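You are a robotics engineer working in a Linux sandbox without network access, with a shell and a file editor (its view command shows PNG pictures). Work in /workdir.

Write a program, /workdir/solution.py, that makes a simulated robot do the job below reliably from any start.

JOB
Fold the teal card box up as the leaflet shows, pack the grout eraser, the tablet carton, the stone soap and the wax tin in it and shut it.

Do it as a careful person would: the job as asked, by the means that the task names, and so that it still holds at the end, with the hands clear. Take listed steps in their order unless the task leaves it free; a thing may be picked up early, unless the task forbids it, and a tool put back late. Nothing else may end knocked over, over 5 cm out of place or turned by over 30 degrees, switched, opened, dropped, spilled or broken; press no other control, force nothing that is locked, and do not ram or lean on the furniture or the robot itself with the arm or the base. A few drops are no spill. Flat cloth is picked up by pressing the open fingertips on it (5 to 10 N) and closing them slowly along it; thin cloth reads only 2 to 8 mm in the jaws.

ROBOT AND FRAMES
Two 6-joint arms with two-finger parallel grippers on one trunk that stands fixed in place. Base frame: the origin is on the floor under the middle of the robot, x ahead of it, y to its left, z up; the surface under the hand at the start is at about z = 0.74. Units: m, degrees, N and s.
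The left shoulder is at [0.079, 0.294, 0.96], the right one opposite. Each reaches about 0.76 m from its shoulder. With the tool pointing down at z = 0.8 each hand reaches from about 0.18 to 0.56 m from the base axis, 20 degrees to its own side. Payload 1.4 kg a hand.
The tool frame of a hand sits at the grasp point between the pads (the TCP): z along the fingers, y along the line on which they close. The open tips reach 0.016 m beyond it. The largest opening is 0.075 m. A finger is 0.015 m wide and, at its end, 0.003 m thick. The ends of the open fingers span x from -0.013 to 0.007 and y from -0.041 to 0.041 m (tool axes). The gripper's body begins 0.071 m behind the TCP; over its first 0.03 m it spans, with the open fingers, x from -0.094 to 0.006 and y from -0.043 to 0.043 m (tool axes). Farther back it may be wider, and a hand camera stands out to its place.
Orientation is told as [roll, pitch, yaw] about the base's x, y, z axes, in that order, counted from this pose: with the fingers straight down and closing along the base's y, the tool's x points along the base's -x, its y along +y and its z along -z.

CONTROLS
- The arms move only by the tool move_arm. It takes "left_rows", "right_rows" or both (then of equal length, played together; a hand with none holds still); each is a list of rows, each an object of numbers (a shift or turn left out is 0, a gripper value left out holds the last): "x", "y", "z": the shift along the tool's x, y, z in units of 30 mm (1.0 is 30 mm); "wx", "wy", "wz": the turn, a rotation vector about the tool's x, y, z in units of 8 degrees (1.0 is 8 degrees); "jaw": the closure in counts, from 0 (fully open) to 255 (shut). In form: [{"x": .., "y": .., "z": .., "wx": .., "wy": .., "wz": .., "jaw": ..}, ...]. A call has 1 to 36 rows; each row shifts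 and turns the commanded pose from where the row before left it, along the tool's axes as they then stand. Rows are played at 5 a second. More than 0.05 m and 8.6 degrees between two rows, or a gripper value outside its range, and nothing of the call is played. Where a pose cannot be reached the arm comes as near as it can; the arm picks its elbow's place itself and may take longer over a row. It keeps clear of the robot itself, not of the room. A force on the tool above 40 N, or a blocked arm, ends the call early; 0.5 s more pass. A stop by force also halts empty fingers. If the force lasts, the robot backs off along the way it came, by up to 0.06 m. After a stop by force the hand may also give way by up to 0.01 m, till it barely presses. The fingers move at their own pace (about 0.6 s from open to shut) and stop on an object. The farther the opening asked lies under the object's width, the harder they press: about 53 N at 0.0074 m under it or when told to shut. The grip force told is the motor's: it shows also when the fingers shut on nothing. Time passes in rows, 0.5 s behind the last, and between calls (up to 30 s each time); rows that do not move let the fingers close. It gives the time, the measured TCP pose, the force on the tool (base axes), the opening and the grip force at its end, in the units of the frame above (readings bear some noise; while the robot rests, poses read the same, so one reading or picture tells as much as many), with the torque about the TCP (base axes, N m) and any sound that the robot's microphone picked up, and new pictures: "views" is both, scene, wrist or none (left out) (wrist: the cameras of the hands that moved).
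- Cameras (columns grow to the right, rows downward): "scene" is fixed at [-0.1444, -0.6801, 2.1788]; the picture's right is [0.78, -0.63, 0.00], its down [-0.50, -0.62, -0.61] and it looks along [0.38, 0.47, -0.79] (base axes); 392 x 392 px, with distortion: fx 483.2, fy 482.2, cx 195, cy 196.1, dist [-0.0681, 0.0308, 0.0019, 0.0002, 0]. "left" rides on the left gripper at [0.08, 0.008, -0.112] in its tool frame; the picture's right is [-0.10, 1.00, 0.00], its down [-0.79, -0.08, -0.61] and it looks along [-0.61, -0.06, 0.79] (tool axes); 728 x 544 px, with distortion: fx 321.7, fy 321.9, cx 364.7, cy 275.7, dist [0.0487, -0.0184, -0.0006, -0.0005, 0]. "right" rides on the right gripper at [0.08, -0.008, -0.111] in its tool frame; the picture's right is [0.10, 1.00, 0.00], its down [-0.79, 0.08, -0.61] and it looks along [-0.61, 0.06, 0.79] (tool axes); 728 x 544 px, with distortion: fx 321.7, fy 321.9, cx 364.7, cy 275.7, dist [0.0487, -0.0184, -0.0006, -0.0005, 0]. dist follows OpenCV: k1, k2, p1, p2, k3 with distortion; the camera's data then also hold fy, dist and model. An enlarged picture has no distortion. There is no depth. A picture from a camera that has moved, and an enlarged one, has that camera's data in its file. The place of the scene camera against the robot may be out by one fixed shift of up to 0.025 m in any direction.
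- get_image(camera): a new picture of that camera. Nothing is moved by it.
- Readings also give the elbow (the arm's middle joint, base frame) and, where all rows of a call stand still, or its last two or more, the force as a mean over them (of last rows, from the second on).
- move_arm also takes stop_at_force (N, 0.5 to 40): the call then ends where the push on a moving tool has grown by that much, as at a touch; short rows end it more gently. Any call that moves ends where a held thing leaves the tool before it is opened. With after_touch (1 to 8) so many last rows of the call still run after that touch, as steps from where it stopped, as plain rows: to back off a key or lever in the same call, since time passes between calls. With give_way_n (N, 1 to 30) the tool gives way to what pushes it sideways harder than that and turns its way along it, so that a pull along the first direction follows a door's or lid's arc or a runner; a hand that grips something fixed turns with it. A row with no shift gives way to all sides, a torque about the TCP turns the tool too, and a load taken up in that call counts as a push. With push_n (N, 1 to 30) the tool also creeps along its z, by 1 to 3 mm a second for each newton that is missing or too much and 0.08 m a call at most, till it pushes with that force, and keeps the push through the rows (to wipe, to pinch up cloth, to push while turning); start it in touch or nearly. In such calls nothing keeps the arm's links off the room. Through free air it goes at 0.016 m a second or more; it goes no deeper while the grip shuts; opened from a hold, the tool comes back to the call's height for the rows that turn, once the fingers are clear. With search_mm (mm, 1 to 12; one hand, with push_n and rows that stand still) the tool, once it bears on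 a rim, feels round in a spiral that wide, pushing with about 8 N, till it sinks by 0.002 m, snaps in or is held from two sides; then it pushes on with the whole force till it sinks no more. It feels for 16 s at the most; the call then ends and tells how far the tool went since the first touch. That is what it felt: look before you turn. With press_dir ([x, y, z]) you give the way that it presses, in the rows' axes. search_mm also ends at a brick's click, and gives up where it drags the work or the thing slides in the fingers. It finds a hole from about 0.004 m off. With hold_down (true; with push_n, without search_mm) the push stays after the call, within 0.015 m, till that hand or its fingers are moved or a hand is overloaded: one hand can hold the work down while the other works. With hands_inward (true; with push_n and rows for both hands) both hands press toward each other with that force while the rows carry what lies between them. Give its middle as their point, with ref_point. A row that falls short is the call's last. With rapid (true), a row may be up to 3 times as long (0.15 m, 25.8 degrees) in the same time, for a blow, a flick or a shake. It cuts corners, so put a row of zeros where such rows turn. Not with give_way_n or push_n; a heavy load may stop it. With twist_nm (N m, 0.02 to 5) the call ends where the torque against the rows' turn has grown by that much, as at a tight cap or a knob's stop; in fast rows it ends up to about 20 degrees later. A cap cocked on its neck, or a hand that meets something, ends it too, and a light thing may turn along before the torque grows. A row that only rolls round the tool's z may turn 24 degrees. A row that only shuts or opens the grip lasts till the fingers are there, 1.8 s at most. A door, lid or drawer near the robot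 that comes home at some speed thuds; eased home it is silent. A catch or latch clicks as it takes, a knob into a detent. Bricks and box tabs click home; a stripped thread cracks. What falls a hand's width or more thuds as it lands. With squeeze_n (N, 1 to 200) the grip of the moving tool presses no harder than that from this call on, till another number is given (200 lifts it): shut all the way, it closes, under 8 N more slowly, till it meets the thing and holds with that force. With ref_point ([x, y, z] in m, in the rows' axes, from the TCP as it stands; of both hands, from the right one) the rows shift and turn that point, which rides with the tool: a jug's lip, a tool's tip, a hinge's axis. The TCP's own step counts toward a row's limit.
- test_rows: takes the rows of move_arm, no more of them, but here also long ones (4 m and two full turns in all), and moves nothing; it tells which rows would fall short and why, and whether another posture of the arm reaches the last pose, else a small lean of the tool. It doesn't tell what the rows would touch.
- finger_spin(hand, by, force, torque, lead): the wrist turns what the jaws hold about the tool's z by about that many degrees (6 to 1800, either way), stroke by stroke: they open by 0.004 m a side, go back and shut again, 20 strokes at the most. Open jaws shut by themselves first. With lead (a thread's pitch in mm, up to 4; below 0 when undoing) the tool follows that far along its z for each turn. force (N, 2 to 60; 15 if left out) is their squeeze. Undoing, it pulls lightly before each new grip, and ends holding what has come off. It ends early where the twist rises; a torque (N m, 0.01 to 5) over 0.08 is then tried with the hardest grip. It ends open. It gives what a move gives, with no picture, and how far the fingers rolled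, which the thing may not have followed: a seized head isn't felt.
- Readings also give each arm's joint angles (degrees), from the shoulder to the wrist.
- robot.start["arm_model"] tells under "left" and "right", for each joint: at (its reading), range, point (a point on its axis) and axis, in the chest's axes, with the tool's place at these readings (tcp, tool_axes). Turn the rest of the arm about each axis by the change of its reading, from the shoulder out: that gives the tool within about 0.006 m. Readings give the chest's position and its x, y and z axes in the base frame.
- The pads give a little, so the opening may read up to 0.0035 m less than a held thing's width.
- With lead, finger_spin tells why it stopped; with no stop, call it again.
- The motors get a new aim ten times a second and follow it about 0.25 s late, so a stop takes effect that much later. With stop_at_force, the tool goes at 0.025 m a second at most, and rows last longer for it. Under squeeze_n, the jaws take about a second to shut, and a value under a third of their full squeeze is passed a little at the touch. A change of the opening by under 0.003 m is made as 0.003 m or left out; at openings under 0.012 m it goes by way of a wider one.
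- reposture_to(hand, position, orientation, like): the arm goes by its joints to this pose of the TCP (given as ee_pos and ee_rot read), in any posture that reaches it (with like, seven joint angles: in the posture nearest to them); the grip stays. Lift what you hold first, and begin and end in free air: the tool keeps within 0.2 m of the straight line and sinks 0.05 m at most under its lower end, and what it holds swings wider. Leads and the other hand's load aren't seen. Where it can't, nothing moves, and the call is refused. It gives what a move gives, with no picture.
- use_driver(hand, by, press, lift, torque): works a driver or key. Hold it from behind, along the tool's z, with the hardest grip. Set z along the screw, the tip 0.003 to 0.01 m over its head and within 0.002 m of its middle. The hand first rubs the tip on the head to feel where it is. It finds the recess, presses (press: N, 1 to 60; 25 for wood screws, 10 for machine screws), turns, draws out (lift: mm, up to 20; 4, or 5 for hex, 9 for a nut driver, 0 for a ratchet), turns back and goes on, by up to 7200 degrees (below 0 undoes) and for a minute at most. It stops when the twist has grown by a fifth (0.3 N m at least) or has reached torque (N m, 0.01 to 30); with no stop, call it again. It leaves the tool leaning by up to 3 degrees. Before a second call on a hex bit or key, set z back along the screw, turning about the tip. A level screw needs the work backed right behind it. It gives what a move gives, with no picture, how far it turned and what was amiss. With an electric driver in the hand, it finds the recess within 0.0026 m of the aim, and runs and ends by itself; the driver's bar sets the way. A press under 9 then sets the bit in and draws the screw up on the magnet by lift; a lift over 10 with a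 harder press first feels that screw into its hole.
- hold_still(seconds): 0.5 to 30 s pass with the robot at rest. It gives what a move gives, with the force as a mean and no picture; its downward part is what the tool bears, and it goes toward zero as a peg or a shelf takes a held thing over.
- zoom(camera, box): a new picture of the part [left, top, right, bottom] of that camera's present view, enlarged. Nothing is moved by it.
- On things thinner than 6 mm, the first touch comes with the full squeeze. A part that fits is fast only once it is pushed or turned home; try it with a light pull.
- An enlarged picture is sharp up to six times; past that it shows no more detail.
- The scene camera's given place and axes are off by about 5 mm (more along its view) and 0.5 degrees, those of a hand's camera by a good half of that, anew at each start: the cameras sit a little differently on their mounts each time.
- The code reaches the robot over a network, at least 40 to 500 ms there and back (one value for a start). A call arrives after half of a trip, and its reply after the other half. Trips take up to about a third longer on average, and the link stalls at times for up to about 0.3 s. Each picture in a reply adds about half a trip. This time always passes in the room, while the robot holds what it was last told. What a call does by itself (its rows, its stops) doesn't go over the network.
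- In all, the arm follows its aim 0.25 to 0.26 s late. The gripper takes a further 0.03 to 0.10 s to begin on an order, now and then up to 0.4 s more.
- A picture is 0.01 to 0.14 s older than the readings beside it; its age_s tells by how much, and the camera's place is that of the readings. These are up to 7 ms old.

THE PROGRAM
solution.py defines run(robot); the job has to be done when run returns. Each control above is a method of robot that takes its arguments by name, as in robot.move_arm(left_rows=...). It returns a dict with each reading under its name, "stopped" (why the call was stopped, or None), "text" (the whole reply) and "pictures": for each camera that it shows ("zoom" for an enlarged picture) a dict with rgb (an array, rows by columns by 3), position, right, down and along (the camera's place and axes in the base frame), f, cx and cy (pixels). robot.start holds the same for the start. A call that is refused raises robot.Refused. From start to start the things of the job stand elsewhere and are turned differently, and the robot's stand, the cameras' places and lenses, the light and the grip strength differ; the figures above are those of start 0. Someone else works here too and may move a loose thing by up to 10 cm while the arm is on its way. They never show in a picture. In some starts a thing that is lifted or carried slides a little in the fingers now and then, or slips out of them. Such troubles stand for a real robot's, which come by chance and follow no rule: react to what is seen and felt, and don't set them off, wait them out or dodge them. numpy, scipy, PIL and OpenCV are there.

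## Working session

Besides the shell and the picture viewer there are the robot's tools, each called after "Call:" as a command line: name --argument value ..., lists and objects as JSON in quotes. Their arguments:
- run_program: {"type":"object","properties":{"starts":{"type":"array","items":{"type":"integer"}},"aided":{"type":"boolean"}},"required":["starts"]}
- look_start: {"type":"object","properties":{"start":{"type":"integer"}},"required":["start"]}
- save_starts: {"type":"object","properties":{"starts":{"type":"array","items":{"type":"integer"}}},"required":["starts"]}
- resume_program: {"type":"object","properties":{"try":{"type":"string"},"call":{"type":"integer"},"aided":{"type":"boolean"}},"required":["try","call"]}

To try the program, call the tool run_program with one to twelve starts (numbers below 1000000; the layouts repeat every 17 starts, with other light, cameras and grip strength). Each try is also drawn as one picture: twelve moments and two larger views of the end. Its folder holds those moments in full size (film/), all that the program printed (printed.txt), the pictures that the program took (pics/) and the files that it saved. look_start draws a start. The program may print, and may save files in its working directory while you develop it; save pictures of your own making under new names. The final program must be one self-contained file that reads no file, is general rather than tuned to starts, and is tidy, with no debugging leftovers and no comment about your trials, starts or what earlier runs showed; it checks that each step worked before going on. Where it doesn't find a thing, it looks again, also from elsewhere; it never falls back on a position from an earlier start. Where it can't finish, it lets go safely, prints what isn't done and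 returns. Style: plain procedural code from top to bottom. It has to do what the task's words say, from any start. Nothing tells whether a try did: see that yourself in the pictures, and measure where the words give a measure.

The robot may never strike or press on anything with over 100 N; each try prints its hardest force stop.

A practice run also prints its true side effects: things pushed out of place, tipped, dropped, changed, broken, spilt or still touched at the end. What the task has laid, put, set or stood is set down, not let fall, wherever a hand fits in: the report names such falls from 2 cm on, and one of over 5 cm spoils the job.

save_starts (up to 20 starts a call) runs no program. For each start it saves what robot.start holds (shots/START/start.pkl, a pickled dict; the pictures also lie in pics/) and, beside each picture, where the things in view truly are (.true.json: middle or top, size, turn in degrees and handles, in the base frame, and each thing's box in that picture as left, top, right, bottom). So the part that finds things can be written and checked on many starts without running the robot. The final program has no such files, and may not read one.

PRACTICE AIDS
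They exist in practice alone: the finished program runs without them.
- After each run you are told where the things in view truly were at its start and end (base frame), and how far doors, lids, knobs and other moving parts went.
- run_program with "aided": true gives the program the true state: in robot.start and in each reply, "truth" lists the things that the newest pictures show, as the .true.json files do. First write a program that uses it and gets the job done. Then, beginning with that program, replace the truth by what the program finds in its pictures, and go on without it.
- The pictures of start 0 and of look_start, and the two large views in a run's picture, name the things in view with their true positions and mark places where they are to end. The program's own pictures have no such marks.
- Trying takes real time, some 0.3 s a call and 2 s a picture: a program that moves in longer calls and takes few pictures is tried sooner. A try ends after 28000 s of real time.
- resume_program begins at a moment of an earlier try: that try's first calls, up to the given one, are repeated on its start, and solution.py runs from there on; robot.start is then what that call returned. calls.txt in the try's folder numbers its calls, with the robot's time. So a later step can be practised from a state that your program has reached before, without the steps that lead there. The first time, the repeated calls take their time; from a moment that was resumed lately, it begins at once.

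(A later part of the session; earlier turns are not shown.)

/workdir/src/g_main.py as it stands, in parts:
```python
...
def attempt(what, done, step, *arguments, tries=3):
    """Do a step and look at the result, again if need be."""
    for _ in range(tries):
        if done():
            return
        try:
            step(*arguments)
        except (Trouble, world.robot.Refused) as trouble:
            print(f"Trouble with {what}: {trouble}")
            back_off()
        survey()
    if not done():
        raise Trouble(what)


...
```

Call:
run_program --starts '[0,1,2,6,7,8,10,13]' --aided true

```text
start 0: the program ran to its end; ended at 72 s after 74 calls; force stops 0; side effects: none; picture: runs/035_start0/film.png
truly, at the start (base frame, m): teal card box middle [0.411, 0.209, 0.741], turned -112.0 degrees; grout eraser middle [0.47, -0.054, 0.753], turned -101.0 degrees; teal card box inside top [0.413, 0.208, 0.743], turned -112.0 degrees; tablet carton middle [0.381, -0.138, 0.753], turned -101.0 degrees; stone soap middle [0.451, -0.152, 0.753], turned -101.0 degrees; wax tin middle [0.399, -0.04, 0.753], turned 169.0 degrees; teal card box front wall middle [0.329, 0.242, 0.741], turned to -0.0 degrees (shut 90.0, open 0.0); teal card box wall top middle [0.305, 0.252, 0.741], turned to -0.0 degrees (shut 90.0, open 0.0); teal card box right front ear middle [0.285, 0.142, 0.741], turned to -0.0 degrees (shut 90.0, open 0.0); teal card box right side middle [0.37, 0.108, 0.741], turned to 0.0 degrees (shut 90.0, open 0.0); teal card box inner wall middle [0.281, 0.262, 0.741], turned to -0.0 degrees (shut 90.0, open 0.0); grey goods tray middle [0.425, -0.096, 0.746], turned 169.0 degrees; teal card box back wall middle [0.494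, 0.175, 0.741], turned to -0.0 degrees (shut 90.0, open 0.0); teal card box left front ear middle [0.368, 0.344, 0.741], turned to -0.0 degrees (shut 90.0, open 0.0); teal card box left side middle [0.453, 0.31, 0.741], turned to 0.0 degrees (shut 90.0, open 0.0); teal card box right back ear middle [0.452, 0.074, 0.741], turned to 0.0 degrees (shut 90.0, open 0.0)
truly, at the end (base frame, m): teal card box middle [0.349, 0.403, 0.742], turned -127.0 degrees; grout eraser middle [0.47, -0.054, 0.753], turned -101.0 degrees; teal card box inside top [0.35, 0.402, 0.743], turned -127.0 degrees; tablet carton middle [0.381, -0.138, 0.753], turned -101.0 degrees; stone soap middle [0.451, -0.152, 0.753], turned -101.0 degrees; wax tin middle [0.399, -0.04, 0.753], turned 169.0 degrees; teal card box front wall middle [0.278, 0.457, 0.742], turned to 0.1 degrees (shut 90.0, open 0.0); teal card box left side middle [0.415, 0.49, 0.742], turned to 0.3 degrees (shut 90.0, open 0.0); teal card box wall top middle [0.257, 0.472, 0.742], turned to -0.0 degrees (shut 90.0, open 0.0); teal card box left front ear middle [0.341, 0.545, 0.742], turned to 0.3 degrees (shut 90.0, open 0.0); teal card box inner wall middle [0.237, 0.487, 0.742], turned to -0.0 degrees (shut 90.0, open 0.0); teal card box back wall middle [0.42, 0.349, 0.741], turned to -0.0 degrees (shut 90.0, open 0.0); teal card box left back ear middle [0.485, 0.436, 0.742], turned to 0.2 degrees (shut 90.0, open 0.0); teal card box right side middle [0.283, 0.316, 0.742], turned to 0.3 degrees (shut 90.0, open 0.0); teal card box right front ear middle [0.21, 0.371, 0.742], turned to 0.1 degrees (shut 90.0, open 0.0); teal card box right back ear middle [0.354, 0.262, 0.742], turned to 0.3 degrees (shut 90.0,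 open 0.0)
truly, parts that move: teal card box front wall turns from 90 (shut) to 0 (open) degrees: -0 at the start, -0 to 0.1 on the way, 0.1 at the end; teal card box wall top turns from 90 (shut) to 0 (open) degrees: -0 at the start, -0 to -0 on the way, -0 at the end; teal card box right front ear turns from 90 (shut) to 0 (open) degrees: -0 at the start, -0 to 0.1 on the way, 0.1 at the end; teal card box right side turns from 90 (shut) to 0 (open) degrees: 0 at the start, 0 to 0.3 on the way, 0.3 at the end; teal card box inner wall turns from 90 (shut) to 0 (open) degrees: -0 at the start, -0 to -0 on the way, -0 at the end; teal card box back wall turns from 90 (shut) to 0 (open) degrees: -0 at the start, -0 to -0 on the way, -0 at the end; teal card box left front ear turns from 90 (shut) to 0 (open) degrees: -0 at the start, -0 to 0.3 on the way, 0.3 at the end; teal card box left side turns from 90 (shut) to 0 (open) degrees: 0 at the start, 0 to 0.3 on the way, 0.3 at the end

start 1: the program ran to its end; ended at 291 s after 139 calls; force stops 0; side effects: none; picture: runs/035_start1/film.png
truly, at the start (base frame, m): teal card box middle [0.42, 0.203, 0.741], turned -64.0 degrees; grout eraser middle [0.568, -0.175, 0.753], turned 175.0 degrees; teal card box inside top [0.421, 0.204, 0.743], turned -64.0 degrees; tablet carton middle [0.475, -0.095, 0.753], turned 175.0 degrees; stone soap middle [0.469, -0.167, 0.753], turned 175.0 degrees; wax tin middle [0.574, -0.104, 0.753], turned 85.0 degrees; teal card box inner wall middle [0.293, 0.143, 0.741], turned to 0.0 degrees (shut 90.0, open 0.0); teal card box wall top middle [0.316, 0.154, 0.741], turned to -0.0 degrees (shut 90.0, open 0.0); teal card box front wall middle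 [0.339, 0.165, 0.741], turned to -0.0 degrees (shut 90.0, open 0.0); teal card box right front ear middle [0.384, 0.065, 0.741], turned to -0.0 degrees (shut 90.0, open 0.0); teal card box left front ear middle [0.29, 0.262, 0.741], turned to -0.0 degrees (shut 90.0, open 0.0); teal card box right side middle [0.467, 0.105, 0.741], turned to 0.0 degrees (shut 90.0, open 0.0); teal card box left side middle [0.373, 0.302, 0.741], turned to 0.0 degrees (shut 90.0, open 0.0); grey goods tray middle [0.522, -0.135, 0.746], turned 85.0 degrees; teal card box back wall middle [0.5, 0.242, 0.741], turned to -0.0 degrees (shut 90.0, open 0.0); teal card box right back ear middle [0.547, 0.143, 0.741], turned to 0.0 degrees (shut 90.0, open 0.0)
truly, at the end (base frame, m): teal card box middle [0.401, 0.237, 0.742], turned -2.0 degrees; grout eraser middle [0.568, -0.175, 0.753], turned 175.0 degrees; teal card box inside top [0.401, 0.239, 0.743], turned -2.0 degrees; tablet carton middle [0.475, -0.095, 0.753], turned 175.0 degrees; stone soap middle [0.469, -0.167, 0.753], turned 175.0 degrees; wax tin middle [0.574, -0.104, 0.753], turned 85.0 degrees; teal card box left back ear middle [0.313, 0.329, 0.763], turned to -0.9 degrees (shut 90.0, open 0.0); teal card box back wall middle [0.405, 0.326, 0.741], turned to 0.0 degrees (shut 90.0, open 0.0); teal card box left lid wing middle [0.309, 0.417, 0.742], turned to 0.2 degrees (shut 90.0, open 0.0); teal card box lid middle [0.408, 0.41, 0.741], turned to 0.0 degrees (shut 90.0, open 0.0); teal card box left side middle [0.311, 0.241, 0.764], turned to 79.2 degrees (shut 90.0, open 0.0); teal card box right back ear middle [0.496, 0.323, 0.763], turned to 0.0 degrees (shut 90.0, open 0.0); teal card box lid flap middle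 [0.41, 0.49, 0.742], turned to 0.0 degrees (shut 90.0, open 0.0); teal card box right lid wing middle [0.506, 0.41, 0.742], turned to 0.2 degrees (shut 90.0, open 0.0); teal card box right side middle [0.492, 0.234, 0.764], turned to 78.2 degrees (shut 90.0, open 0.0); teal card box left front ear middle [0.307, 0.149, 0.764], turned to -0.8 degrees (shut 90.0, open 0.0)
truly, parts that move: teal card box inner wall turns from 90 (shut) to 0 (open) degrees: 0 at the start, 0 to 0.1 on the way, 0 at the end; teal card box wall top turns from 90 (shut) to 0 (open) degrees: -0 at the start, -0.1 to -0 on the way, -0 at the end; teal card box front wall turns from 90 (shut) to 0 (open) degrees: -0 at the start, -0 to 0.5 on the way, -0 at the end; teal card box right front ear turns from 90 (shut) to 0 (open) degrees: -0 at the start, -0.1 to 0.1 on the way, -0.1 at the end; teal card box left front ear turns from 90 (shut) to 0 (open) degrees: -0 at the start, -0.8 to -0 on the way, -0.8 at the end; teal card box right side turns from 90 (shut) to 0 (open) degrees: 0 at the start, 0 to 133.6 on the way, 78.2 at the end; teal card box left side turns from 90 (shut) to 0 (open) degrees: 0 at the start, 0 to 135 on the way, 79.2 at the end; teal card box back wall turns from 90 (shut) to 0 (open) degrees: -0 at the start, -0.3 to 0.3 on the way, 0 at the end

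start 2: the program ran to its end; ended at 181 s after 131 calls; force stops 2, the hardest at 40 N; side effects: none; picture: runs/035_start2/film.png
truly, at the start (base frame, m): teal card box middle [0.368, 0.155, 0.741], turned -112.0 degrees; grout eraser middle [0.494, -0.237, 0.753], turned 136.0 degrees; teal card box inside top [0.369, 0.155, 0.743], turned -112.0 degrees; tablet carton middle [0.472, -0.116, 0.753], turned 136.0 degrees; stone soap middle [0.422, -0.167, 0.753], turned 136.0 degrees; wax tin middle [0.544, -0.185, 0.753], turned 46.0 degrees; teal card box right front ear middle [0.242, 0.088, 0.741], turned to -0.0 degrees (shut 90.0, open 0.0); grey goods tray middle [0.483, -0.176, 0.746], turned 46.0 degrees; teal card box right side middle [0.328, 0.054, 0.741], turned to 0.0 degrees (shut 90.0, open 0.0); teal card box front wall middle [0.285, 0.188, 0.741], turned to -0.0 degrees (shut 90.0, open 0.0); teal card box wall top middle [0.261, 0.198, 0.741], turned to -0.0 degrees (shut 90.0, open 0.0); teal card box right back ear middle [0.41, 0.022, 0.741], turned to 0.0 degrees (shut 90.0, open 0.0); teal card box inner wall middle [0.237, 0.207, 0.741], turned to -0.0 degrees (shut 90.0, open 0.0); teal card box right lid wing middle [0.495, -0.001, 0.741], turned to 0.0 degrees (shut 90.0, open 0.0); teal card box back wall middle [0.451, 0.123, 0.741], turned to -0.0 degrees (shut 90.0, open 0.0); teal card box left front ear middle [0.323, 0.291, 0.741], turned to -0.0 degrees (shut 90.0, open 0.0)
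truly, at the end (base frame, m): teal card box middle [0.331, 0.363, 0.741], turned -124.0 degrees; grout eraser middle [0.494, -0.237, 0.753], turned 136.0 degrees; teal card box inside top [0.332, 0.362, 0.743], turned -124.0 degrees; tablet carton middle [0.472, -0.116, 0.753], turned 136.0 degrees; stone soap middle [0.422, -0.167, 0.753], turned 136.0 degrees; wax tin middle [0.544, -0.185, 0.753], turned 46.0 degrees; teal card box right back ear middle [0.344, 0.224, 0.742], turned to 0.2 degrees (shut 90.0, open 0.0); teal card box right side middle [0.27, 0.273, 0.742], turned to 0.3 degrees (shut 90.0, open 0.0); teal card box back wall middle [0.405, 0.314, 0.742], turned to 0.0 degrees (shut 90.0, open 0.0); teal card box right lid wing middle [0.422, 0.183, 0.742], turned to 0.1 degrees (shut 90.0, open 0.0); teal card box lid middle [0.475, 0.267, 0.742], turned to -0.0 degrees (shut 90.0, open 0.0); teal card box right front ear middle [0.194, 0.324, 0.742], turned to 0.1 degrees (shut 90.0, open 0.0); teal card box front wall middle [0.257, 0.413, 0.742], turned to 0.1 degrees (shut 90.0, open 0.0); teal card box wall top middle [0.235, 0.428, 0.742], turned to 0.0 degrees (shut 90.0, open 0.0); teal card box left back ear middle [0.465, 0.404, 0.742], turned to 0.3 degrees (shut 90.0, open 0.0); teal card box left side middle [0.392, 0.454, 0.742], turned to 0.2 degrees (shut 90.0, open 0.0)
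truly, parts that move: teal card box right front ear turns from 90 (shut) to 0 (open) degrees: -0 at the start, -0 to 0.1 on the way, 0.1 at the end; teal card box right side turns from 90 (shut) to 0 (open) degrees: 0 at the start, 0 to 0.3 on the way, 0.3 at the end; teal card box front wall turns from 90 (shut) to 0 (open) degrees: -0 at the start, -0 to 0.1 on the way, 0.1 at the end; teal card box wall top turns from 90 (shut) to 0 (open) degrees: -0 at the start, -0 to -0 on the way, 0 at the end; teal card box right back ear turns from 90 (shut) to 0 (open) degrees: 0 at the start, 0 to 0.3 on the way, 0.2 at the end; teal card box inner wall turns from 90 (shut) to 0 (open) degrees: -0 at the start, -0 to -0 on the way, 0 at the end; teal card box right lid wing turns from 90 (shut) to 0 (open) degrees: 0 at the start, 0 to 0.1 on the way, 0.1 at the end; teal card box back wall turns from 90 (shut) to 0 (open) degrees: -0 at the start, -0 to 0.1 on the way, 0 at the end

start 6: the program ran to its end; ended at 118 s after 80 calls; force stops 0; side effects: none; picture: runs/035_start6/film.png
truly, at the start (base frame, m): teal card box middle [0.367, -0.004, 0.741], turned -111.0 degrees; grout eraser middle [0.466, -0.254, 0.753], turned -9.0 degrees; teal card box inside top [0.369, -0.005, 0.743], turned -111.0 degrees; tablet carton middle [0.553, -0.34, 0.753], turned -9.0 degrees; stone soap middle [0.565, -0.269, 0.753], turned -9.0 degrees; wax tin middle [0.455, -0.325, 0.753], turned -99.0 degrees; teal card box wall top middle [0.26, 0.038, 0.741], turned to -0.0 degrees (shut 90.0, open 0.0); teal card box front wall middle [0.284, 0.028, 0.741], turned to -0.0 degrees (shut 90.0, open 0.0); teal card box inner wall middle [0.237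, 0.047, 0.741], turned to 0.0 degrees (shut 90.0, open 0.0); teal card box right front ear middle [0.242, -0.072, 0.741], turned to -0.0 degrees (shut 90.0, open 0.0); teal card box left front ear middle [0.322, 0.131, 0.741], turned to -0.0 degrees (shut 90.0, open 0.0); teal card box right side middle [0.328, -0.106, 0.741], turned to 0.0 degrees (shut 90.0, open 0.0); teal card box left side middle [0.407, 0.097, 0.741], turned to 0.0 degrees (shut 90.0, open 0.0); teal card box back wall middle [0.451, -0.037, 0.741], turned to -0.0 degrees (shut 90.0, open 0.0); grey goods tray middle [0.51, -0.297, 0.746], turned -99.0 degrees; teal card box right back ear middle [0.41, -0.138, 0.741], turned to 0.0 degrees (shut 90.0, open 0.0)
truly, at the end (base frame, m): teal card box middle [0.336, 0.388, 0.741], turned -116.0 degrees; grout eraser middle [0.466, -0.254, 0.753], turned -9.0 degrees; teal card box inside top [0.337, 0.387, 0.743], turned -116.0 degrees; tablet carton middle [0.553, -0.34, 0.753], turned -9.0 degrees; stone soap middle [0.565, -0.269, 0.753], turned -9.0 degrees; wax tin middle [0.455, -0.325, 0.753], turned -99.0 degrees; teal card box right back ear middle [0.366, 0.251, 0.742], turned to 0.3 degrees (shut 90.0, open 0.0); teal card box right side middle [0.287, 0.29, 0.742], turned to 0.3 degrees (shut 90.0, open 0.0); teal card box back wall middle [0.416, 0.348, 0.741], turned to 0.0 degrees (shut 90.0, open 0.0); teal card box right lid wing middle [0.449, 0.221, 0.742], turned to 0.1 degrees (shut 90.0, open 0.0); teal card box right front ear middle [0.205, 0.331, 0.742], turned to 0.2 degrees (shut 90.0, open 0.0); teal card box lid middle [0.491, 0.311, 0.742], turned to 0.0 degrees (shut 90.0, open 0.0); teal card box front wall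 middle [0.256, 0.428, 0.742], turned to 0.0 degrees (shut 90.0, open 0.0); teal card box wall top middle [0.233, 0.439, 0.742], turned to 0.0 degrees (shut 90.0, open 0.0); teal card box left back ear middle [0.464, 0.446, 0.742], turned to 0.3 degrees (shut 90.0, open 0.0); teal card box left side middle [0.384, 0.486, 0.742], turned to 0.4 degrees (shut 90.0, open 0.0)
truly, parts that move: teal card box wall top turns from 90 (shut) to 0 (open) degrees: -0 at the start, -0 to -0 on the way, 0 at the end; teal card box front wall turns from 90 (shut) to 0 (open) degrees: -0 at the start, -0 to 0.1 on the way, 0 at the end; teal card box inner wall turns from 90 (shut) to 0 (open) degrees: 0 at the start, 0 to 0 on the way, 0 at the end; teal card box right front ear turns from 90 (shut) to 0 (open) degrees: -0 at the start, -0 to 0.2 on the way, 0.2 at the end; teal card box left front ear turns from 90 (shut) to 0 (open) degrees: -0 at the start, -0 to 0.2 on the way, 0.2 at the end; teal card box right side turns from 90 (shut) to 0 (open) degrees: 0 at the start, 0 to 0.3 on the way, 0.3 at the end; teal card box left side turns from 90 (shut) to 0 (open) degrees: 0 at the start, -0.1 to 0.4 on the way, 0.4 at the end; teal card box back wall turns from 90 (shut) to 0 (open) degrees: -0 at the start, -0 to -0 on the way, 0 at the end

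start 7: the program ran to its end; ended at 287 s after 167 calls; force stops 1, the hardest at 40 N; side effects: none; picture: runs/035_start7/film.png
truly, at the start (base frame, m): teal card box middle [0.403, 0.191, 0.741], turned -11.0 degrees; grout eraser middle [0.405, -0.084, 0.753], turned 36.0 degrees; teal card box inside top [0.403, 0.192, 0.743], turned -11.0 degrees; tablet carton middle [0.528, -0.084, 0.753], turned 36.0 degrees; stone soap middle [0.486, -0.026, 0.753], turned 36.0 degrees; wax tin middle [0.447, -0.142, 0.753], turned -54.0 degrees; teal card box left front ear middle [0.279, 0.121, 0.741], turned to -0.0 degrees (shut 90.0, open 0.0); teal card box front wall middle [0.386, 0.103, 0.741], turned to -0.0 degrees (shut 90.0, open 0.0); teal card box wall top middle [0.381, 0.078, 0.741], turned to -0.0 degrees (shut 90.0, open 0.0); teal card box left side middle [0.296, 0.211, 0.741], turned to 0.0 degrees (shut 90.0, open 0.0); teal card box inner wall middle [0.377, 0.053, 0.741], turned to 0.0 degrees (shut 90.0, open 0.0); teal card box left back ear middle [0.313, 0.298, 0.741], turned to 0.0 degrees (shut 90.0, open 0.0); teal card box right front ear middle [0.493, 0.08, 0.741], turned to -0.0 degrees (shut 90.0, open 0.0); teal card box back wall middle [0.42, 0.278, 0.741], turned to -0.0 degrees (shut 90.0, open 0.0); teal card box right side middle [0.51, 0.17, 0.741], turned to 0.0 degrees (shut 90.0, open 0.0); teal card box right back ear middle [0.527, 0.257, 0.741], turned to 0.0 degrees (shut 90.0, open 0.0)
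truly, at the end (base frame, m): teal card box middle [0.31, 0.363, 0.741], turned -77.0 degrees; grout eraser middle [0.405, -0.084, 0.753], turned 36.0 degrees; teal card box inside top [0.312, 0.364, 0.743], turned -77.0 degrees; tablet carton middle [0.528, -0.084, 0.753], turned 36.0 degrees; stone soap middle [0.486, -0.026, 0.753], turned 36.0 degrees; wax tin middle [0.447, -0.142, 0.753], turned -54.0 degrees; teal card box left side middle [0.285, 0.47, 0.742], turned to 0.4 degrees (shut 90.0, open 0.0); teal card box left back ear middle [0.371, 0.49, 0.742], turned to 0.3 degrees (shut 90.0, open 0.0); teal card box left front ear middle [0.196, 0.448, 0.742], turned to 0.1 degrees (shut 90.0, open 0.0); teal card box back wall middle [0.397, 0.384, 0.741], turned to 0.0 degrees (shut 90.0, open 0.0); teal card box front wall middle [0.224, 0.343, 0.742], turned to 0.0 degrees (shut 90.0, open 0.0); teal card box wall top middle [0.198, 0.337, 0.742], turned to 0.0 degrees (shut 90.0, open 0.0); teal card box left lid wing middle [0.459, 0.5, 0.742], turned to 0.2 degrees (shut 90.0, open 0.0); teal card box inner wall middle [0.174, 0.331, 0.742], turned to 0.0 degrees (shut 90.0, open 0.0); teal card box lid middle [0.479, 0.403, 0.741], turned to 0.0 degrees (shut 90.0, open 0.0); teal card box right side middle [0.336, 0.257, 0.742], turned to 0.0 degrees (shut 90.0, open 0.0)
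truly, parts that move: teal card box left front ear turns from 90 (shut) to 0 (open) degrees: -0 at the start, -0 to 0.1 on the way, 0.1 at the end; teal card box front wall turns from 90 (shut) to 0 (open) degrees: -0 at the start, -0 to 0.1 on the way, 0 at the end; teal card box wall top turns from 90 (shut) to 0 (open) degrees: -0 at the start, -0 to -0 on the way, 0 at the end; teal card box left side turns from 90 (shut) to 0 (open) degrees: 0 at the start, 0 to 0.4 on the way, 0.4 at the end; teal card box inner wall turns from 90 (shut) to 0 (open) degrees: 0 at the start, 0 to 0 on the way, 0 at the end; teal card box left back ear turns from 90 (shut) to 0 (open) degrees: 0 at the start, 0 to 0.4 on the way, 0.3 at the end; teal card box right front ear turns from 90 (shut) to 0 (open) degrees: -0 at the start, -0 to 0.5 on the way, 0 at the end; teal card box back wall turns from 90 (shut) to 0 (open) degrees: -0 at the start, -0.1 to -0 on the way, 0 at the end

start 8: the program ran to its end; ended at 195 s after 130 calls; force stops 3, the hardest at 40 N; side effects: none; picture: runs/035_start8/film.png
truly, at the start (base frame, m): teal card box middle [0.413, 0.131, 0.741], turned 2.0 degrees; grout eraser middle [0.466, -0.206, 0.753], turned -40.0 degrees; teal card box inside top [0.413, 0.133, 0.743], turned 2.0 degrees; tablet carton middle [0.497, -0.325, 0.753], turned -40.0 degrees; stone soap middle [0.543, -0.27, 0.753], turned -40.0 degrees; wax tin middle [0.42, -0.261, 0.753], turned -130.0 degrees; teal card box left front ear middle [0.307, 0.036, 0.741], turned to -0.0 degrees (shut 90.0, open 0.0); teal card box left side middle [0.304, 0.128, 0.741], turned to 0.0 degrees (shut 90.0, open 0.0); teal card box front wall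 middle [0.416, 0.042, 0.741], turned to -0.0 degrees (shut 90.0, open 0.0); teal card box wall top middle [0.416, 0.016, 0.741], turned to -0.0 degrees (shut 90.0, open 0.0); teal card box inner wall middle [0.417, -0.01, 0.741], turned to 0.0 degrees (shut 90.0, open 0.0); grey goods tray middle [0.481, -0.266, 0.746], turned -130.0 degrees; teal card box left back ear middle [0.301, 0.216, 0.741], turned to 0.0 degrees (shut 90.0, open 0.0); teal card box back wall middle [0.41, 0.22, 0.741], turned to -0.0 degrees (shut 90.0, open 0.0); teal card box right front ear middle [0.525, 0.042, 0.741], turned to -0.0 degrees (shut 90.0, open 0.0); teal card box left lid wing middle [0.309, 0.304, 0.741], turned to 0.0 degrees (shut 90.0, open 0.0)
truly, at the end (base frame, m): teal card box middle [0.335, 0.32, 0.741], turned -34.0 degrees; grout eraser middle [0.466, -0.206, 0.753], turned -40.0 degrees; teal card box inside top [0.336, 0.321, 0.743], turned -34.0 degrees; tablet carton middle [0.497, -0.325, 0.753], turned -40.0 degrees; stone soap middle [0.543, -0.27, 0.753], turned -40.0 degrees; wax tin middle [0.42, -0.261, 0.753], turned -130.0 degrees; teal card box front wall middle [0.284, 0.246, 0.742], turned to 0.1 degrees (shut 90.0, open 0.0); teal card box wall top middle [0.27, 0.225, 0.742], turned to 0.0 degrees (shut 90.0, open 0.0); teal card box inner wall middle [0.255, 0.204, 0.742], turned to 0.0 degrees (shut 90.0, open 0.0); teal card box right side middle [0.425, 0.259, 0.742], turned to 0.3 degrees (shut 90.0, open 0.0); teal card box right front ear middle [0.373, 0.183, 0.742], turned to -0.0 degrees (shut 90.0, open 0.0); teal card box left side middle [0.244, 0.382, 0.742], turned to 0.2 degrees (shut 90.0, open 0.0); teal card box left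 front ear middle [0.193, 0.306, 0.742], turned to 0.0 degrees (shut 90.0, open 0.0); teal card box back wall middle [0.385, 0.394, 0.742], turned to 0.2 degrees (shut 90.0, open 0.0); teal card box right back ear middle [0.475, 0.332, 0.742], turned to 0.3 degrees (shut 90.0, open 0.0); teal card box left back ear middle [0.295, 0.455, 0.742], turned to 0.2 degrees (shut 90.0, open 0.0)
truly, parts that move: teal card box left front ear turns from 90 (shut) to 0 (open) degrees: -0 at the start, -0 to -0 on the way, 0 at the end; teal card box left side turns from 90 (shut) to 0 (open) degrees: 0 at the start, 0 to 0.2 on the way, 0.2 at the end; teal card box front wall turns from 90 (shut) to 0 (open) degrees: -0 at the start, -0 to 0.1 on the way, 0.1 at the end; teal card box wall top turns from 90 (shut) to 0 (open) degrees: -0 at the start, -0 to -0 on the way, 0 at the end; teal card box inner wall turns from 90 (shut) to 0 (open) degrees: 0 at the start, 0 to 0 on the way, 0 at the end; teal card box left back ear turns from 90 (shut) to 0 (open) degrees: 0 at the start, 0 to 0.2 on the way, 0.2 at the end; teal card box back wall turns from 90 (shut) to 0 (open) degrees: -0 at the start, -0 to 0.2 on the way, 0.2 at the end; teal card box right front ear turns from 90 (shut) to 0 (open) degrees: -0 at the start, -0 to 0.2 on the way, -0 at the end

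start 10: the program ran to its end; ended at 228 s after 111 calls; force stops 0; side effects: none; picture: runs/035_start10/film.png
truly, at the start (base frame, m): teal card box middle [0.511, 0.164, 0.741], turned -72.0 degrees; grout eraser middle [0.542, -0.214, 0.753], turned 136.0 degrees; teal card box inside top [0.512, 0.164, 0.743], turned -72.0 degrees; tablet carton middle [0.519, -0.093, 0.753], turned 136.0 degrees; stone soap middle [0.47, -0.145, 0.753], turned 136.0 degrees; wax tin middle [0.591, -0.162, 0.753], turned 46.0 degrees; teal card box inner wall middle [0.377, 0.119, 0.741], turned to 0.0 degrees (shut 90.0, open 0.0); teal card box wall top middle [0.402, 0.127, 0.741], turned to -0.0 degrees (shut 90.0, open 0.0); teal card box front wall middle [0.426, 0.135, 0.741], turned to -0.0 degrees (shut 90.0, open 0.0); teal card box right front ear middle [0.458, 0.031, 0.741], turned to -0.0 degrees (shut 90.0, open 0.0); teal card box left front ear middle [0.389, 0.238, 0.741], turned to -0.0 degrees (shut 90.0, open 0.0); teal card box right side middle [0.545, 0.06, 0.741], turned to 0.0 degrees (shut 90.0, open 0.0); teal card box left side middle [0.476, 0.267, 0.741], turned to 0.0 degrees (shut 90.0, open 0.0); teal card box back wall middle [0.596, 0.192, 0.741], turned to -0.0 degrees (shut 90.0, open 0.0); teal card box right back ear middle [0.629, 0.088, 0.741], turned to 0.0 degrees (shut 90.0, open 0.0); teal card box left back ear middle [0.56, 0.295, 0.741], turned to 0.0 degrees (shut 90.0, open 0.0)
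truly, at the end (base frame, m): teal card box middle [0.424, 0.285, 0.742], turned 0.0 degrees; grout eraser middle [0.542, -0.214, 0.753], turned 136.0 degrees; teal card box inside top [0.424, 0.287, 0.743], turned 0.0 degrees; tablet carton middle [0.519, -0.093, 0.753], turned 136.0 degrees; stone soap middle [0.47, -0.145, 0.753], turned 136.0 degrees; wax tin middle [0.591, -0.162, 0.753], turned 46.0 degrees; teal card box left side middle [0.333, 0.286, 0.764], turned to 79.4 degrees (shut 90.0, open 0.0); teal card box left front ear middle [0.333, 0.194, 0.764], turned to 0.9 degrees (shut 90.0, open 0.0); teal card box front wall middle [0.423, 0.196, 0.742], turned to 0.1 degrees (shut 90.0, open 0.0); teal card box wall top middle [0.423, 0.17, 0.742], turned to 0.0 degrees (shut 90.0, open 0.0); teal card box left back ear middle [0.334, 0.374, 0.764], turned to -0.2 degrees (shut 90.0, open 0.0); teal card box right side middle [0.514, 0.285, 0.764], turned to 79.3 degrees (shut 90.0, open 0.0); teal card box inner wall middle [0.423, 0.145, 0.742], turned to 0.0 degrees (shut 90.0, open 0.0); teal card box right front ear middle [0.512, 0.193, 0.764], turned to 2.7 degrees (shut 90.0, open 0.0); teal card box back wall middle [0.424, 0.374, 0.742], turned to -0.1 degrees (shut 90.0, open 0.0); teal card box right back ear middle [0.515, 0.373, 0.764], turned to -0.8 degrees (shut 90.0, open 0.0)
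truly, parts that move: teal card box inner wall turns from 90 (shut) to 0 (open) degrees: 0 at the start, 0 to 0.7 on the way, 0 at the end; teal card box wall top turns from 90 (shut) to 0 (open) degrees: -0 at the start, -0.1 to 0.7 on the way, 0 at the end; teal card box front wall turns from 90 (shut) to 0 (open) degrees: -0 at the start, -1.7 to 0.4 on the way, 0.1 at the end; teal card box right front ear turns from 90 (shut) to 0 (open) degrees: -0 at the start, -0.8 to 4.6 on the way, 2.7 at the end; teal card box left front ear turns from 90 (shut) to 0 (open) degrees: -0 at the start, -0.1 to 4.9 on the way, 0.9 at the end; teal card box right side turns from 90 (shut) to 0 (open) degrees: 0 at the start, 0 to 134.9 on the way, 79.3 at the end; teal card box left side turns from 90 (shut) to 0 (open) degrees: 0 at the start, 0 to 134.3 on the way, 79.4 at the end; teal card box back wall turns from 90 (shut) to 0 (open) degrees: -0 at the start, -0.2 to 0.3 on the way, -0.1 at the end

start 13: the program ran to its end; ended at 271 s after 165 calls; force stops 0; side effects: none; picture: runs/035_start13/film.png
truly, at the start (base frame, m): teal card box middle [0.477, 0.055, 0.741], turned 54.0 degrees; grout eraser middle [0.534, -0.337, 0.753], turned 142.0 degrees; teal card box inside top [0.476, 0.056, 0.743], turned 54.0 degrees; tablet carton middle [0.499, -0.219, 0.753], turned 142.0 degrees; stone soap middle [0.455, -0.276, 0.753], turned 142.0 degrees; wax tin middle [0.578, -0.28, 0.753], turned 52.0 degrees; teal card box left lid wing middle [0.276, 0.077, 0.741], turned to 0.0 degrees (shut 90.0, open 0.0); teal card box left back ear middle [0.341, 0.018, 0.741], turned to 0.0 degrees (shut 90.0, open 0.0); teal card box lid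 middle [0.336, 0.156, 0.741], turned to -0.0 degrees (shut 90.0, open 0.0); teal card box back wall middle [0.405, 0.107, 0.741], turned to -0.0 degrees (shut 90.0, open 0.0); teal card box lid flap middle [0.272, 0.202, 0.741], turned to 0.0 degrees (shut 90.0, open 0.0); teal card box left side middle [0.413, -0.034, 0.741], turned to 0.0 degrees (shut 90.0, open 0.0); grey goods tray middle [0.516, -0.278, 0.746], turned 52.0 degrees; teal card box right lid wing middle [0.392, 0.238, 0.741], turned to 0.0 degrees (shut 90.0, open 0.0); teal card box right back ear middle [0.469, 0.195, 0.741], turned to 0.0 degrees (shut 90.0, open 0.0); teal card box left front ear middle [0.488, -0.087, 0.741], turned to -0.0 degrees (shut 90.0, open 0.0)
truly, at the end (base frame, m): teal card box middle [0.296, 0.361, 0.742], turned -52.0 degrees; grout eraser middle [0.534, -0.337, 0.753], turned 142.0 degrees; teal card box inside top [0.297, 0.362, 0.743], turned -52.0 degrees; tablet carton middle [0.499, -0.219, 0.753], turned 142.0 degrees; stone soap middle [0.455, -0.276, 0.753], turned 142.0 degrees; wax tin middle [0.578, -0.28, 0.753], turned 52.0 degrees; teal card box left back ear middle [0.299, 0.501, 0.742], turned to 0.4 degrees (shut 90.0, open 0.0); teal card box left side middle [0.229, 0.447, 0.742], turned to 0.3 degrees (shut 90.0, open 0.0); teal card box back wall middle [0.366, 0.416, 0.742], turned to -0.0 degrees (shut 90.0, open 0.0); teal card box left lid wing middle [0.374, 0.547, 0.742], turned to 0.2 degrees (shut 90.0, open 0.0); teal card box left front ear middle [0.157, 0.39, 0.742], turned to 0.3 degrees (shut 90.0, open 0.0); teal card box lid middle [0.433, 0.467, 0.741], turned to 0.0 degrees (shut 90.0, open 0.0); teal card box front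 wall middle [0.226, 0.306, 0.741], turned to 0.0 degrees (shut 90.0, open 0.0); teal card box wall top middle [0.205, 0.29, 0.742], turned to 0.0 degrees (shut 90.0, open 0.0); teal card box right back ear middle [0.433, 0.329, 0.742], turned to 0.3 degrees (shut 90.0, open 0.0); teal card box right side middle [0.363, 0.275, 0.742], turned to 0.0 degrees (shut 90.0, open 0.0)
truly, parts that move: teal card box left lid wing turns from 90 (shut) to 0 (open) degrees: 0 at the start, 0 to 0.2 on the way, 0.2 at the end; teal card box left back ear turns from 90 (shut) to 0 (open) degrees: 0 at the start, 0 to 0.5 on the way, 0.4 at the end; teal card box lid turns from 90 (shut) to 0 (open) degrees: -0 at the start, -0 to -0 on the way, 0 at the end; teal card box back wall turns from 90 (shut) to 0 (open) degrees: -0 at the start, -0 to -0 on the way, -0 at the end; teal card box lid flap turns from 90 (shut) to 0 (open) degrees: 0 at the start, 0 to 0 on the way, 0 at the end; teal card box left side turns from 90 (shut) to 0 (open) degrees: 0 at the start, 0 to 0.3 on the way, 0.3 at the end; teal card box right lid wing turns from 90 (shut) to 0 (open) degrees: 0 at the start, 0 to 0.2 on the way, 0.2 at the end; teal card box right back ear turns from 90 (shut) to 0 (open) degrees: 0 at the start, 0 to 0.3 on the way, 0.3 at the end
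```

```bash
cd /workdir; for s in 0 2 6 8 7 13; do echo "== $s"; grep -E "SURVEY|PRINT|FAILED|TEXT|gauge" runs/035_start$s/log.txt | sed 's/SURVEY//; s/ box 0,0,0//; s/box.* t /t/; s/Trouble with//; s/  */ /g' | cut -c1-110 | uniq | head -14 | tr '\n' ';'; echo; done
```

```text
== 0
gauge [ 0. 0. -0.3] [-3.7 -1.3 0. ]; [349. 403.] -127 t47.1 n 36;PRINT sliding the blank: the blank is out of reach; [349. 403.] -127 t48.4 n 38;PRINT sliding the blank: the blank is out of reach; [349. 403.] -127 t49.8 n 40;PRINT sliding the blank: the blank is out of reach; [349. 403.] -127 t51.1 n 42;PRINT sliding the blank: the blank is out of reach; [349. 403.] -127 t52.4 n 44;PRINT sliding the blank: the blank is out of reach; [349. 403.] -127 t53.6 n 46;PRINT sliding the blank: the blank is out of reach; [349. 403.] -127 t54.9 n 48;
== 2
gauge [ 0. 0. -0.3] [-5.8 -3.2 0. ]; [331. 363.] -124 t48.9 n 36; TEXT left hand out of reach, approached as far as the arm can: row 4 (row 4: the arm would meet the robot's b;PRINT sliding the blank: out of reach; [331. 363.] -124 t56.2 n 41; TEXT left hand out of reach, approached as far as the arm can: row 3 (row 3: the arm would meet the robot's b;PRINT sliding the blank: out of reach; [331. 363.] -124 t63.1 n 46; TEXT left hand out of reach, approached as far as the arm can: row 3 (row 3: the arm would meet the robot's b;PRINT sliding the blank: out of reach; [331. 363.] -124 t70.0 n 51; TEXT left hand out of reach, approached as far as the arm can: row 3 (row 3: the arm would meet the robot's b;PRINT sliding the blank: out of reach; [331. 363.] -124 t76.9 n 56;
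== 6
gauge [ 0. 0. -0.7] [-1. 0.6 0. ]; [318. 364.] -135 t60.1 n 36; [371. 411.] -141 t68.6 n 40; [305. 297.] -108 t80.0 n 44; [336. 388.] -116 t88.4 n 48;PRINT sliding the blank: the blank is out of reach; [336. 388.] -116 t90.2 n 50;PRINT sliding the blank: the blank is out of reach; [336. 388.] -116 t92.0 n 52;PRINT sliding the blank: the blank is out of reach; [336. 388.] -116 t93.8 n 54;PRINT sliding the blank: the blank is out of reach; [336. 388.] -116 t95.7 n 56;PRINT sliding the blank: the blank is out of reach;
== 8
gauge [0. 0. 0.2] [-6.3 3.1 0. ]; [430. 292.] -5 t50.7 n 36; [337. 320.] -34 t61.1 n 40; TEXT left hand out of reach, approached as far as the arm can: row 4 (row 4: the arm would meet the robot's b;PRINT sliding the blank: out of reach; [336. 320.] -34 t68.7 n 45; TEXT left hand out of reach, approached as far as the arm can: row 3 (row 3: the arm would meet the robot's b;PRINT sliding the blank: out of reach; [336. 320.] -34 t76.2 n 50; TEXT left hand out of reach, approached as far as the arm can: row 4 (row 4: the arm would meet the robot's b;PRINT sliding the blank: out of reach; [336. 320.] -34 t83.6 n 55; TEXT left hand out of reach, approached as far as the arm can: row 3 (row 3: the arm would meet the robot's b;PRINT sliding the blank: out of reach;
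== 7
gauge [0. 0. 0.4] [5.8 2.5 0. ]; [411. 279.] -16 t57.7 n 38; [305. 355.] -50 t71.9 n 44; TEXT stopped in row 13 (left hand): the force on the tool passed its limit at 40 N (the readings are from aft;PRINT sliding the blank: stopped in row 13 (left hand): the force on the tool passed its limit at 40 N (the re; [344. 294.] -45 t85.2 n 51; [257. 412.] -70 t99.9 n 57; [330. 312.] -64 t111.3 n 63; [310. 363.] -77 t125.3 n 69; TEXT left hand out of reach, approached as far as the arm can: row 3 (row 3: the arm would meet the robot's b;PRINT sliding the blank: out of reach; [310. 363.] -77 z1 t0 t 136.6 n 76; TEXT left hand out of reach, approached as far as the arm can: row 3 (row 3: the arm would meet the robot's b;PRINT sliding the blank: out of reach;
== 13
gauge [0. 0. 0.9] [-5.4 5.8 0. ]; [426. 363.] 58 t56.7 n 38; [359. 283.] 26 t70.7 n 44; [428. 347.] 28 t81.1 n 50; [333. 327.] -2 t94.5 n 56; [424. 310.] 4 t105.0 n 62; [330. 329.] -26 t117.9 n 68; [397. 282.] -20 t128.5 n 74; TEXT left hand out of reach, approached as far as the arm can: row 22 (row 22: the arm would meet the robot's;PRINT sliding the blank: out of reach; [296. 361.] -52 t142.7 n 81; TEXT left hand out of reach, approached as far as the arm can: row 4 (row 4: the arm would meet the robot's b;PRINT sliding the blank: out of reach; [296. 361.] -52 t153.7 n 88;
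```

```bash
cd /workdir; for s in 1 10; do echo "== $s"; sed -n '/CKPT raise_sides/,$p' runs/035_start$s/log.txt | cut -c1-200 | head -24; done
```

```text
== 1
CKPT raise_sides 99 t 214.6 real 441
101 take l [-89 0 15] e[1 -3 -2] r[0 0 0] F[-1 0 1] w2 g56 | box -1,-1,0 z1 t0 side-:80 side+:79 | 
102 carry l [-89 0 15] e[-2 1 0] r[0 0 0] F[1 1 0] w2 g56 | box -2,3,-1 z2 t1 side-:80 side+:79 | 
103 let_go l [-100 0 79] e[1 2 2] r[0 -1 0] F[0 -1 -1] w36 g0 | box -2,3,-1 z1 t0 side-:80 side+:79 | 
  SURVEY [408. 296.] 0 box -2,3,-1 z1 t0 side-:80 side+:79 t 230.9 n 107
109 hold_floor r [0 -145 3] e[-8 -1 0] r[-1 1 0] F[-2 -5 17] w0 g42 | box 0,0,0 z1 t0 side-:80 side+:79 | 
PRINT Trouble with the front ears: the left hand can't reach
  SURVEY [399. 246.] -2 box -9,-50,-2 z1 t0 side-:79 side+:78 t 245.9 n 115
117 take l [-89 0 15] e[-4 -1 0] r[-1 1 0] F[-1 0 1] w2 g56 | box -4,-0,0 z1 t0 side-:80 side+:78 | 
118 carry l [-89 0 15] e[1 -3 0] r[-1 0 0] F[0 0 -1] w2 g56 | box 1,-4,-1 z1 t0 side-:79 side+:78 | 
119 let_go l [-101 0 79] e[3 -2 4] r[-1 0 0] F[0 0 -2] w36 g0 | box 1,-3,-1 z1 t0 side-:79 side+:78 | 
  SURVEY [411. 290.] 0 box 1,-3,-1 z1 t0 side-:79 side+:78 t 260.2 n 123
   TEXT stopped in row 7 (right hand): the arm was blocked (hand on something outside); the commanded pose is now the measured one
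125 hold_floor r [0 -145 3] e[-7 -33 2] r[-1 8 -1] F[0 -2 4] w0 g42 | box 0,0,0 z1 t0 side-:79 side+:78? | 
PRINT Trouble with the front ears: stopped in row 7 (right hand): the arm was blocked (hand on something outside); the commanded pose is now the measured one
  SURVEY [411. 290.] 0 box 0,0,0 z1 t0 side-:79 side+:78 t 275.5 n 131
133 hold_floor r [0 -145 3] e[-8 1 -1] r[-1 1 1] F[-3 -6 20] w0 g42 | box 1,3,0 z1 t0 side-:79 side+:78 | 
PRINT Trouble with the front ears: the left hand can't reach
  SURVEY [401. 237.] -2 box -10,-53,-2 z1 t0 side-:79 side+:78 t 290.5 n 139
FAILED the front ears
== 10
CKPT raise_sides 71 t 150.4 real 331
73 take l [-89 0 15] e[2 -3 -2] r[0 0 0] F[0 -1 2] w2 g50 | box 3,1,1 z1 t0 side-:80 side+:80 | 
74 carry l [-89 0 15] e[-2 0 1] r[0 0 0] F[2 0 -2] w2 g50 | box -5,4,1 z1 t1 side-:79 side+:80 | 
75 let_go l [-100 0 79] e[2 1 1] r[0 0 0] F[1 0 -1] w36 g0 | box -5,4,1 z1 t0 side-:79 side+:80 | 
  SURVEY [424. 293.] 0 box -5,4,1 z1 t0 side-:79 side+:80 t 161.7 n 77
79 hold_floor r [0 -145 3] e[-8 -1 0] r[-1 2 1] F[-2 -4 17] w0 g34 | box -0,1,0 z1 t0 side-:79 side+:80 | 
81 pinch_flat l [60 -21 46] e[16 -10 7] r[-2 -4 -1] F[-1 -1 1] w33 g0 | box -20,8,8 z1 t0 side-:79 fe+:5 side+:100 | 
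82 pinch_flat l [89 -21 43] e[3 0 -1] r[0 -1 0] F[1 0 1] w0 g38 | box -20,8,8 z0 t0 side-:79 fe+:3 side+:80 | 
84 pinch_flat l [84 8 107] e[1 -2 0] r[0 0 0] F[0 -1 -1] w34 g0 | box -23,8,9 z1 t0 front:-2 side-:79 fe+:3 side+:80 | 
86 pinch_flat l [-60 -21 46] e[-15 -12 -1] r[-4 3 -1] F[-4 -3 1] w34 g0 | box 13,14,-1 z0 t0 fe-:5 side-:102 fe+:3 side+:80 | 
87 pinch_flat l [-89 -21 43] e[-4 -2 0] r[-1 1 0] F[0 0 0] w0 g24 | box 13,14,-1 z1 t0 side-:81 fe+:3 side+:80 | 
89 pinch_flat l [-84 8 107] e[2 -1 3] r[0 0 0] F[0 -1 0] w34 g0 | box 16,14,-2 z1 t0 side-:80 fe+:3 side+:80 | 
90 lift_off r [0 -145 85] e[-7 3 1] r[0 1 0] F[-1 0 -2] w0 g34 | box 16,14,-2 z1 t0 side-:80 fe+:3 side+:80 | 
  SURVEY [440. 307.] -2 box 16,14,-2 z1 t0 side-:80 fe+:3? side+:80 t 196.4 n 93
95 hold_floor r [0 -145 3] e[-9 -1 -1] r[-1 2 1] F[-2 -4 17] w0 g34 | box -0,0,-0 z1 t0 side-:80 fe+:3 side+:80 | 
PRINT Trouble with the front ears: the left hand can't reach
  SURVEY [429. 258.] -5 box -9,-49,-3 z1 t0 side-:79 fe+:3? side+:79 t 206.8 n 99
101 take l [-89 0 15] e[-1 4 -4] r[0 1 1] F[0 1 2] w2 g50 | box -4,2,1 z1 t0 side-:80 fe+:3? side+:79 | 
102 carry l [-89 0 15] e[-2 1 -2] r[0 0 0] F[2 0 -2] w2 g50 | box -5,-4,1 z1 t0 side-:79 fe+:3? side+:79 | 
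103 let_go l [-101 0 79] e[1 1 1] r[0 0 0] F[0 0 -2] w36 g0 | box -5,-4,1 z1 t0 side-:79 fe+:3? side+:79 | 
  SURVEY [424. 285.] 0 box -5,-4,1 z1 t0 side-:79 fe+:3 side+:79 t 217.3 n 105
   TEXT stopped in row 7 (right hand): the arm was blocked (hand on something outside); the commanded pose is now the measured one
107 hold_floor r [0 -145 3] e[-7 -31 3] r[-1 7 -1] F[0 -2 4] w0 g34 | box -0,-0,0 z1 t0 side-:79 fe+:3 side+:79 | 
PRINT Trouble with the front ears: stopped in row 7 (right hand): the arm was blocked (hand on something outside); the commanded pose is now the measured one
```

```bash
cd /workdir; ls runs/035_start10 runs/035_start10/film | tr '\n' ' '; sed -n '78,84p' runs/035_start10/calls.txt | cut -c1-200; grep -h "would meet" runs/035_start*/log.txt | sed 's/.*(row/(row/' | cut -c1-220 | sed -E 's/[0-9.]+/N/g' | sort | uniq -c; grep -B3 -m1 "passed its limit" runs/035_start7/log.txt | cut -c1-200;  grep -B2 -A1 -m1 "passed its limit" runs/035_start8/log.txt | cut -c1-200
```

```text
runs/035_start10: calls.txt ck_cal.pkl ck_n105.pkl ck_n111.pkl ck_n36.pkl ck_n40.pkl ck_n51.pkl ck_n57.pkl ck_n65.pkl ck_n71.pkl ck_n77.pkl ck_n93.pkl ck_n99.pkl ck_raise_sides.pkl film film.png log.txt pics printed.txt shots.pkl solution.py watchdog.txt  runs/035_start10/film: 00_0s.png 01_14s.png 02_32s.png 03_46s.png 04_58s.png 05_82s.png 06_106s.png 07_129s.png 08_155s.png 09_174s.png 10_206s.png 11_228s.png 78 164.3 s move_arm
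79 166.3 s move_arm
80 168.7 s move_arm
81 172.3 s move_arm
82 174.1 s move_arm
83 176.7 s hold_still
84 178.3 s move_arm
     59 (row N: the arm would meet the robot's body; short by N m and N degrees)
      5 (row N: the arm would meet the robot's body; short by N m and N degrees) / stopped in row N (left hand): the force on the tool passed its limit at N N (the readings are from after the stop); the commanded pose is 
  SURVEY [411. 279.] -16 box -9,88,-5 z0 t0  t 57.7 n 38
40 drag l [-73 -114 45] e[1 1 1] r[0 0 0] F[-1 0 0] w0 g43 | box -123,44,-34 z1 t0  | 
  SURVEY [305. 355.] -50 box -123,44,-34 z1 t0  t 71.9 n 44
   TEXT stopped in row 13 (left hand): the force on the tool passed its limit at 40 N (the readings are from after the stop); the commanded pose is now the measured one
PRINT Trouble with sliding the blank: out of reach
  SURVEY [336. 320.] -34 box -1,-1,0 z1 t0  t 68.7 n 45
   TEXT left hand out of reach, approached as far as the arm can: row 3 (row 3: the arm would meet the robot's body; short by 0.008 m and 1.0 degrees) / stopped in row 4 (left hand): the force on the 
47 drag l [60 -33 48] e[-105 4 -44] r[-2 2 -1] F[0 0 0] w0 g0 | box -0,0,0 z0 t0  | 
```

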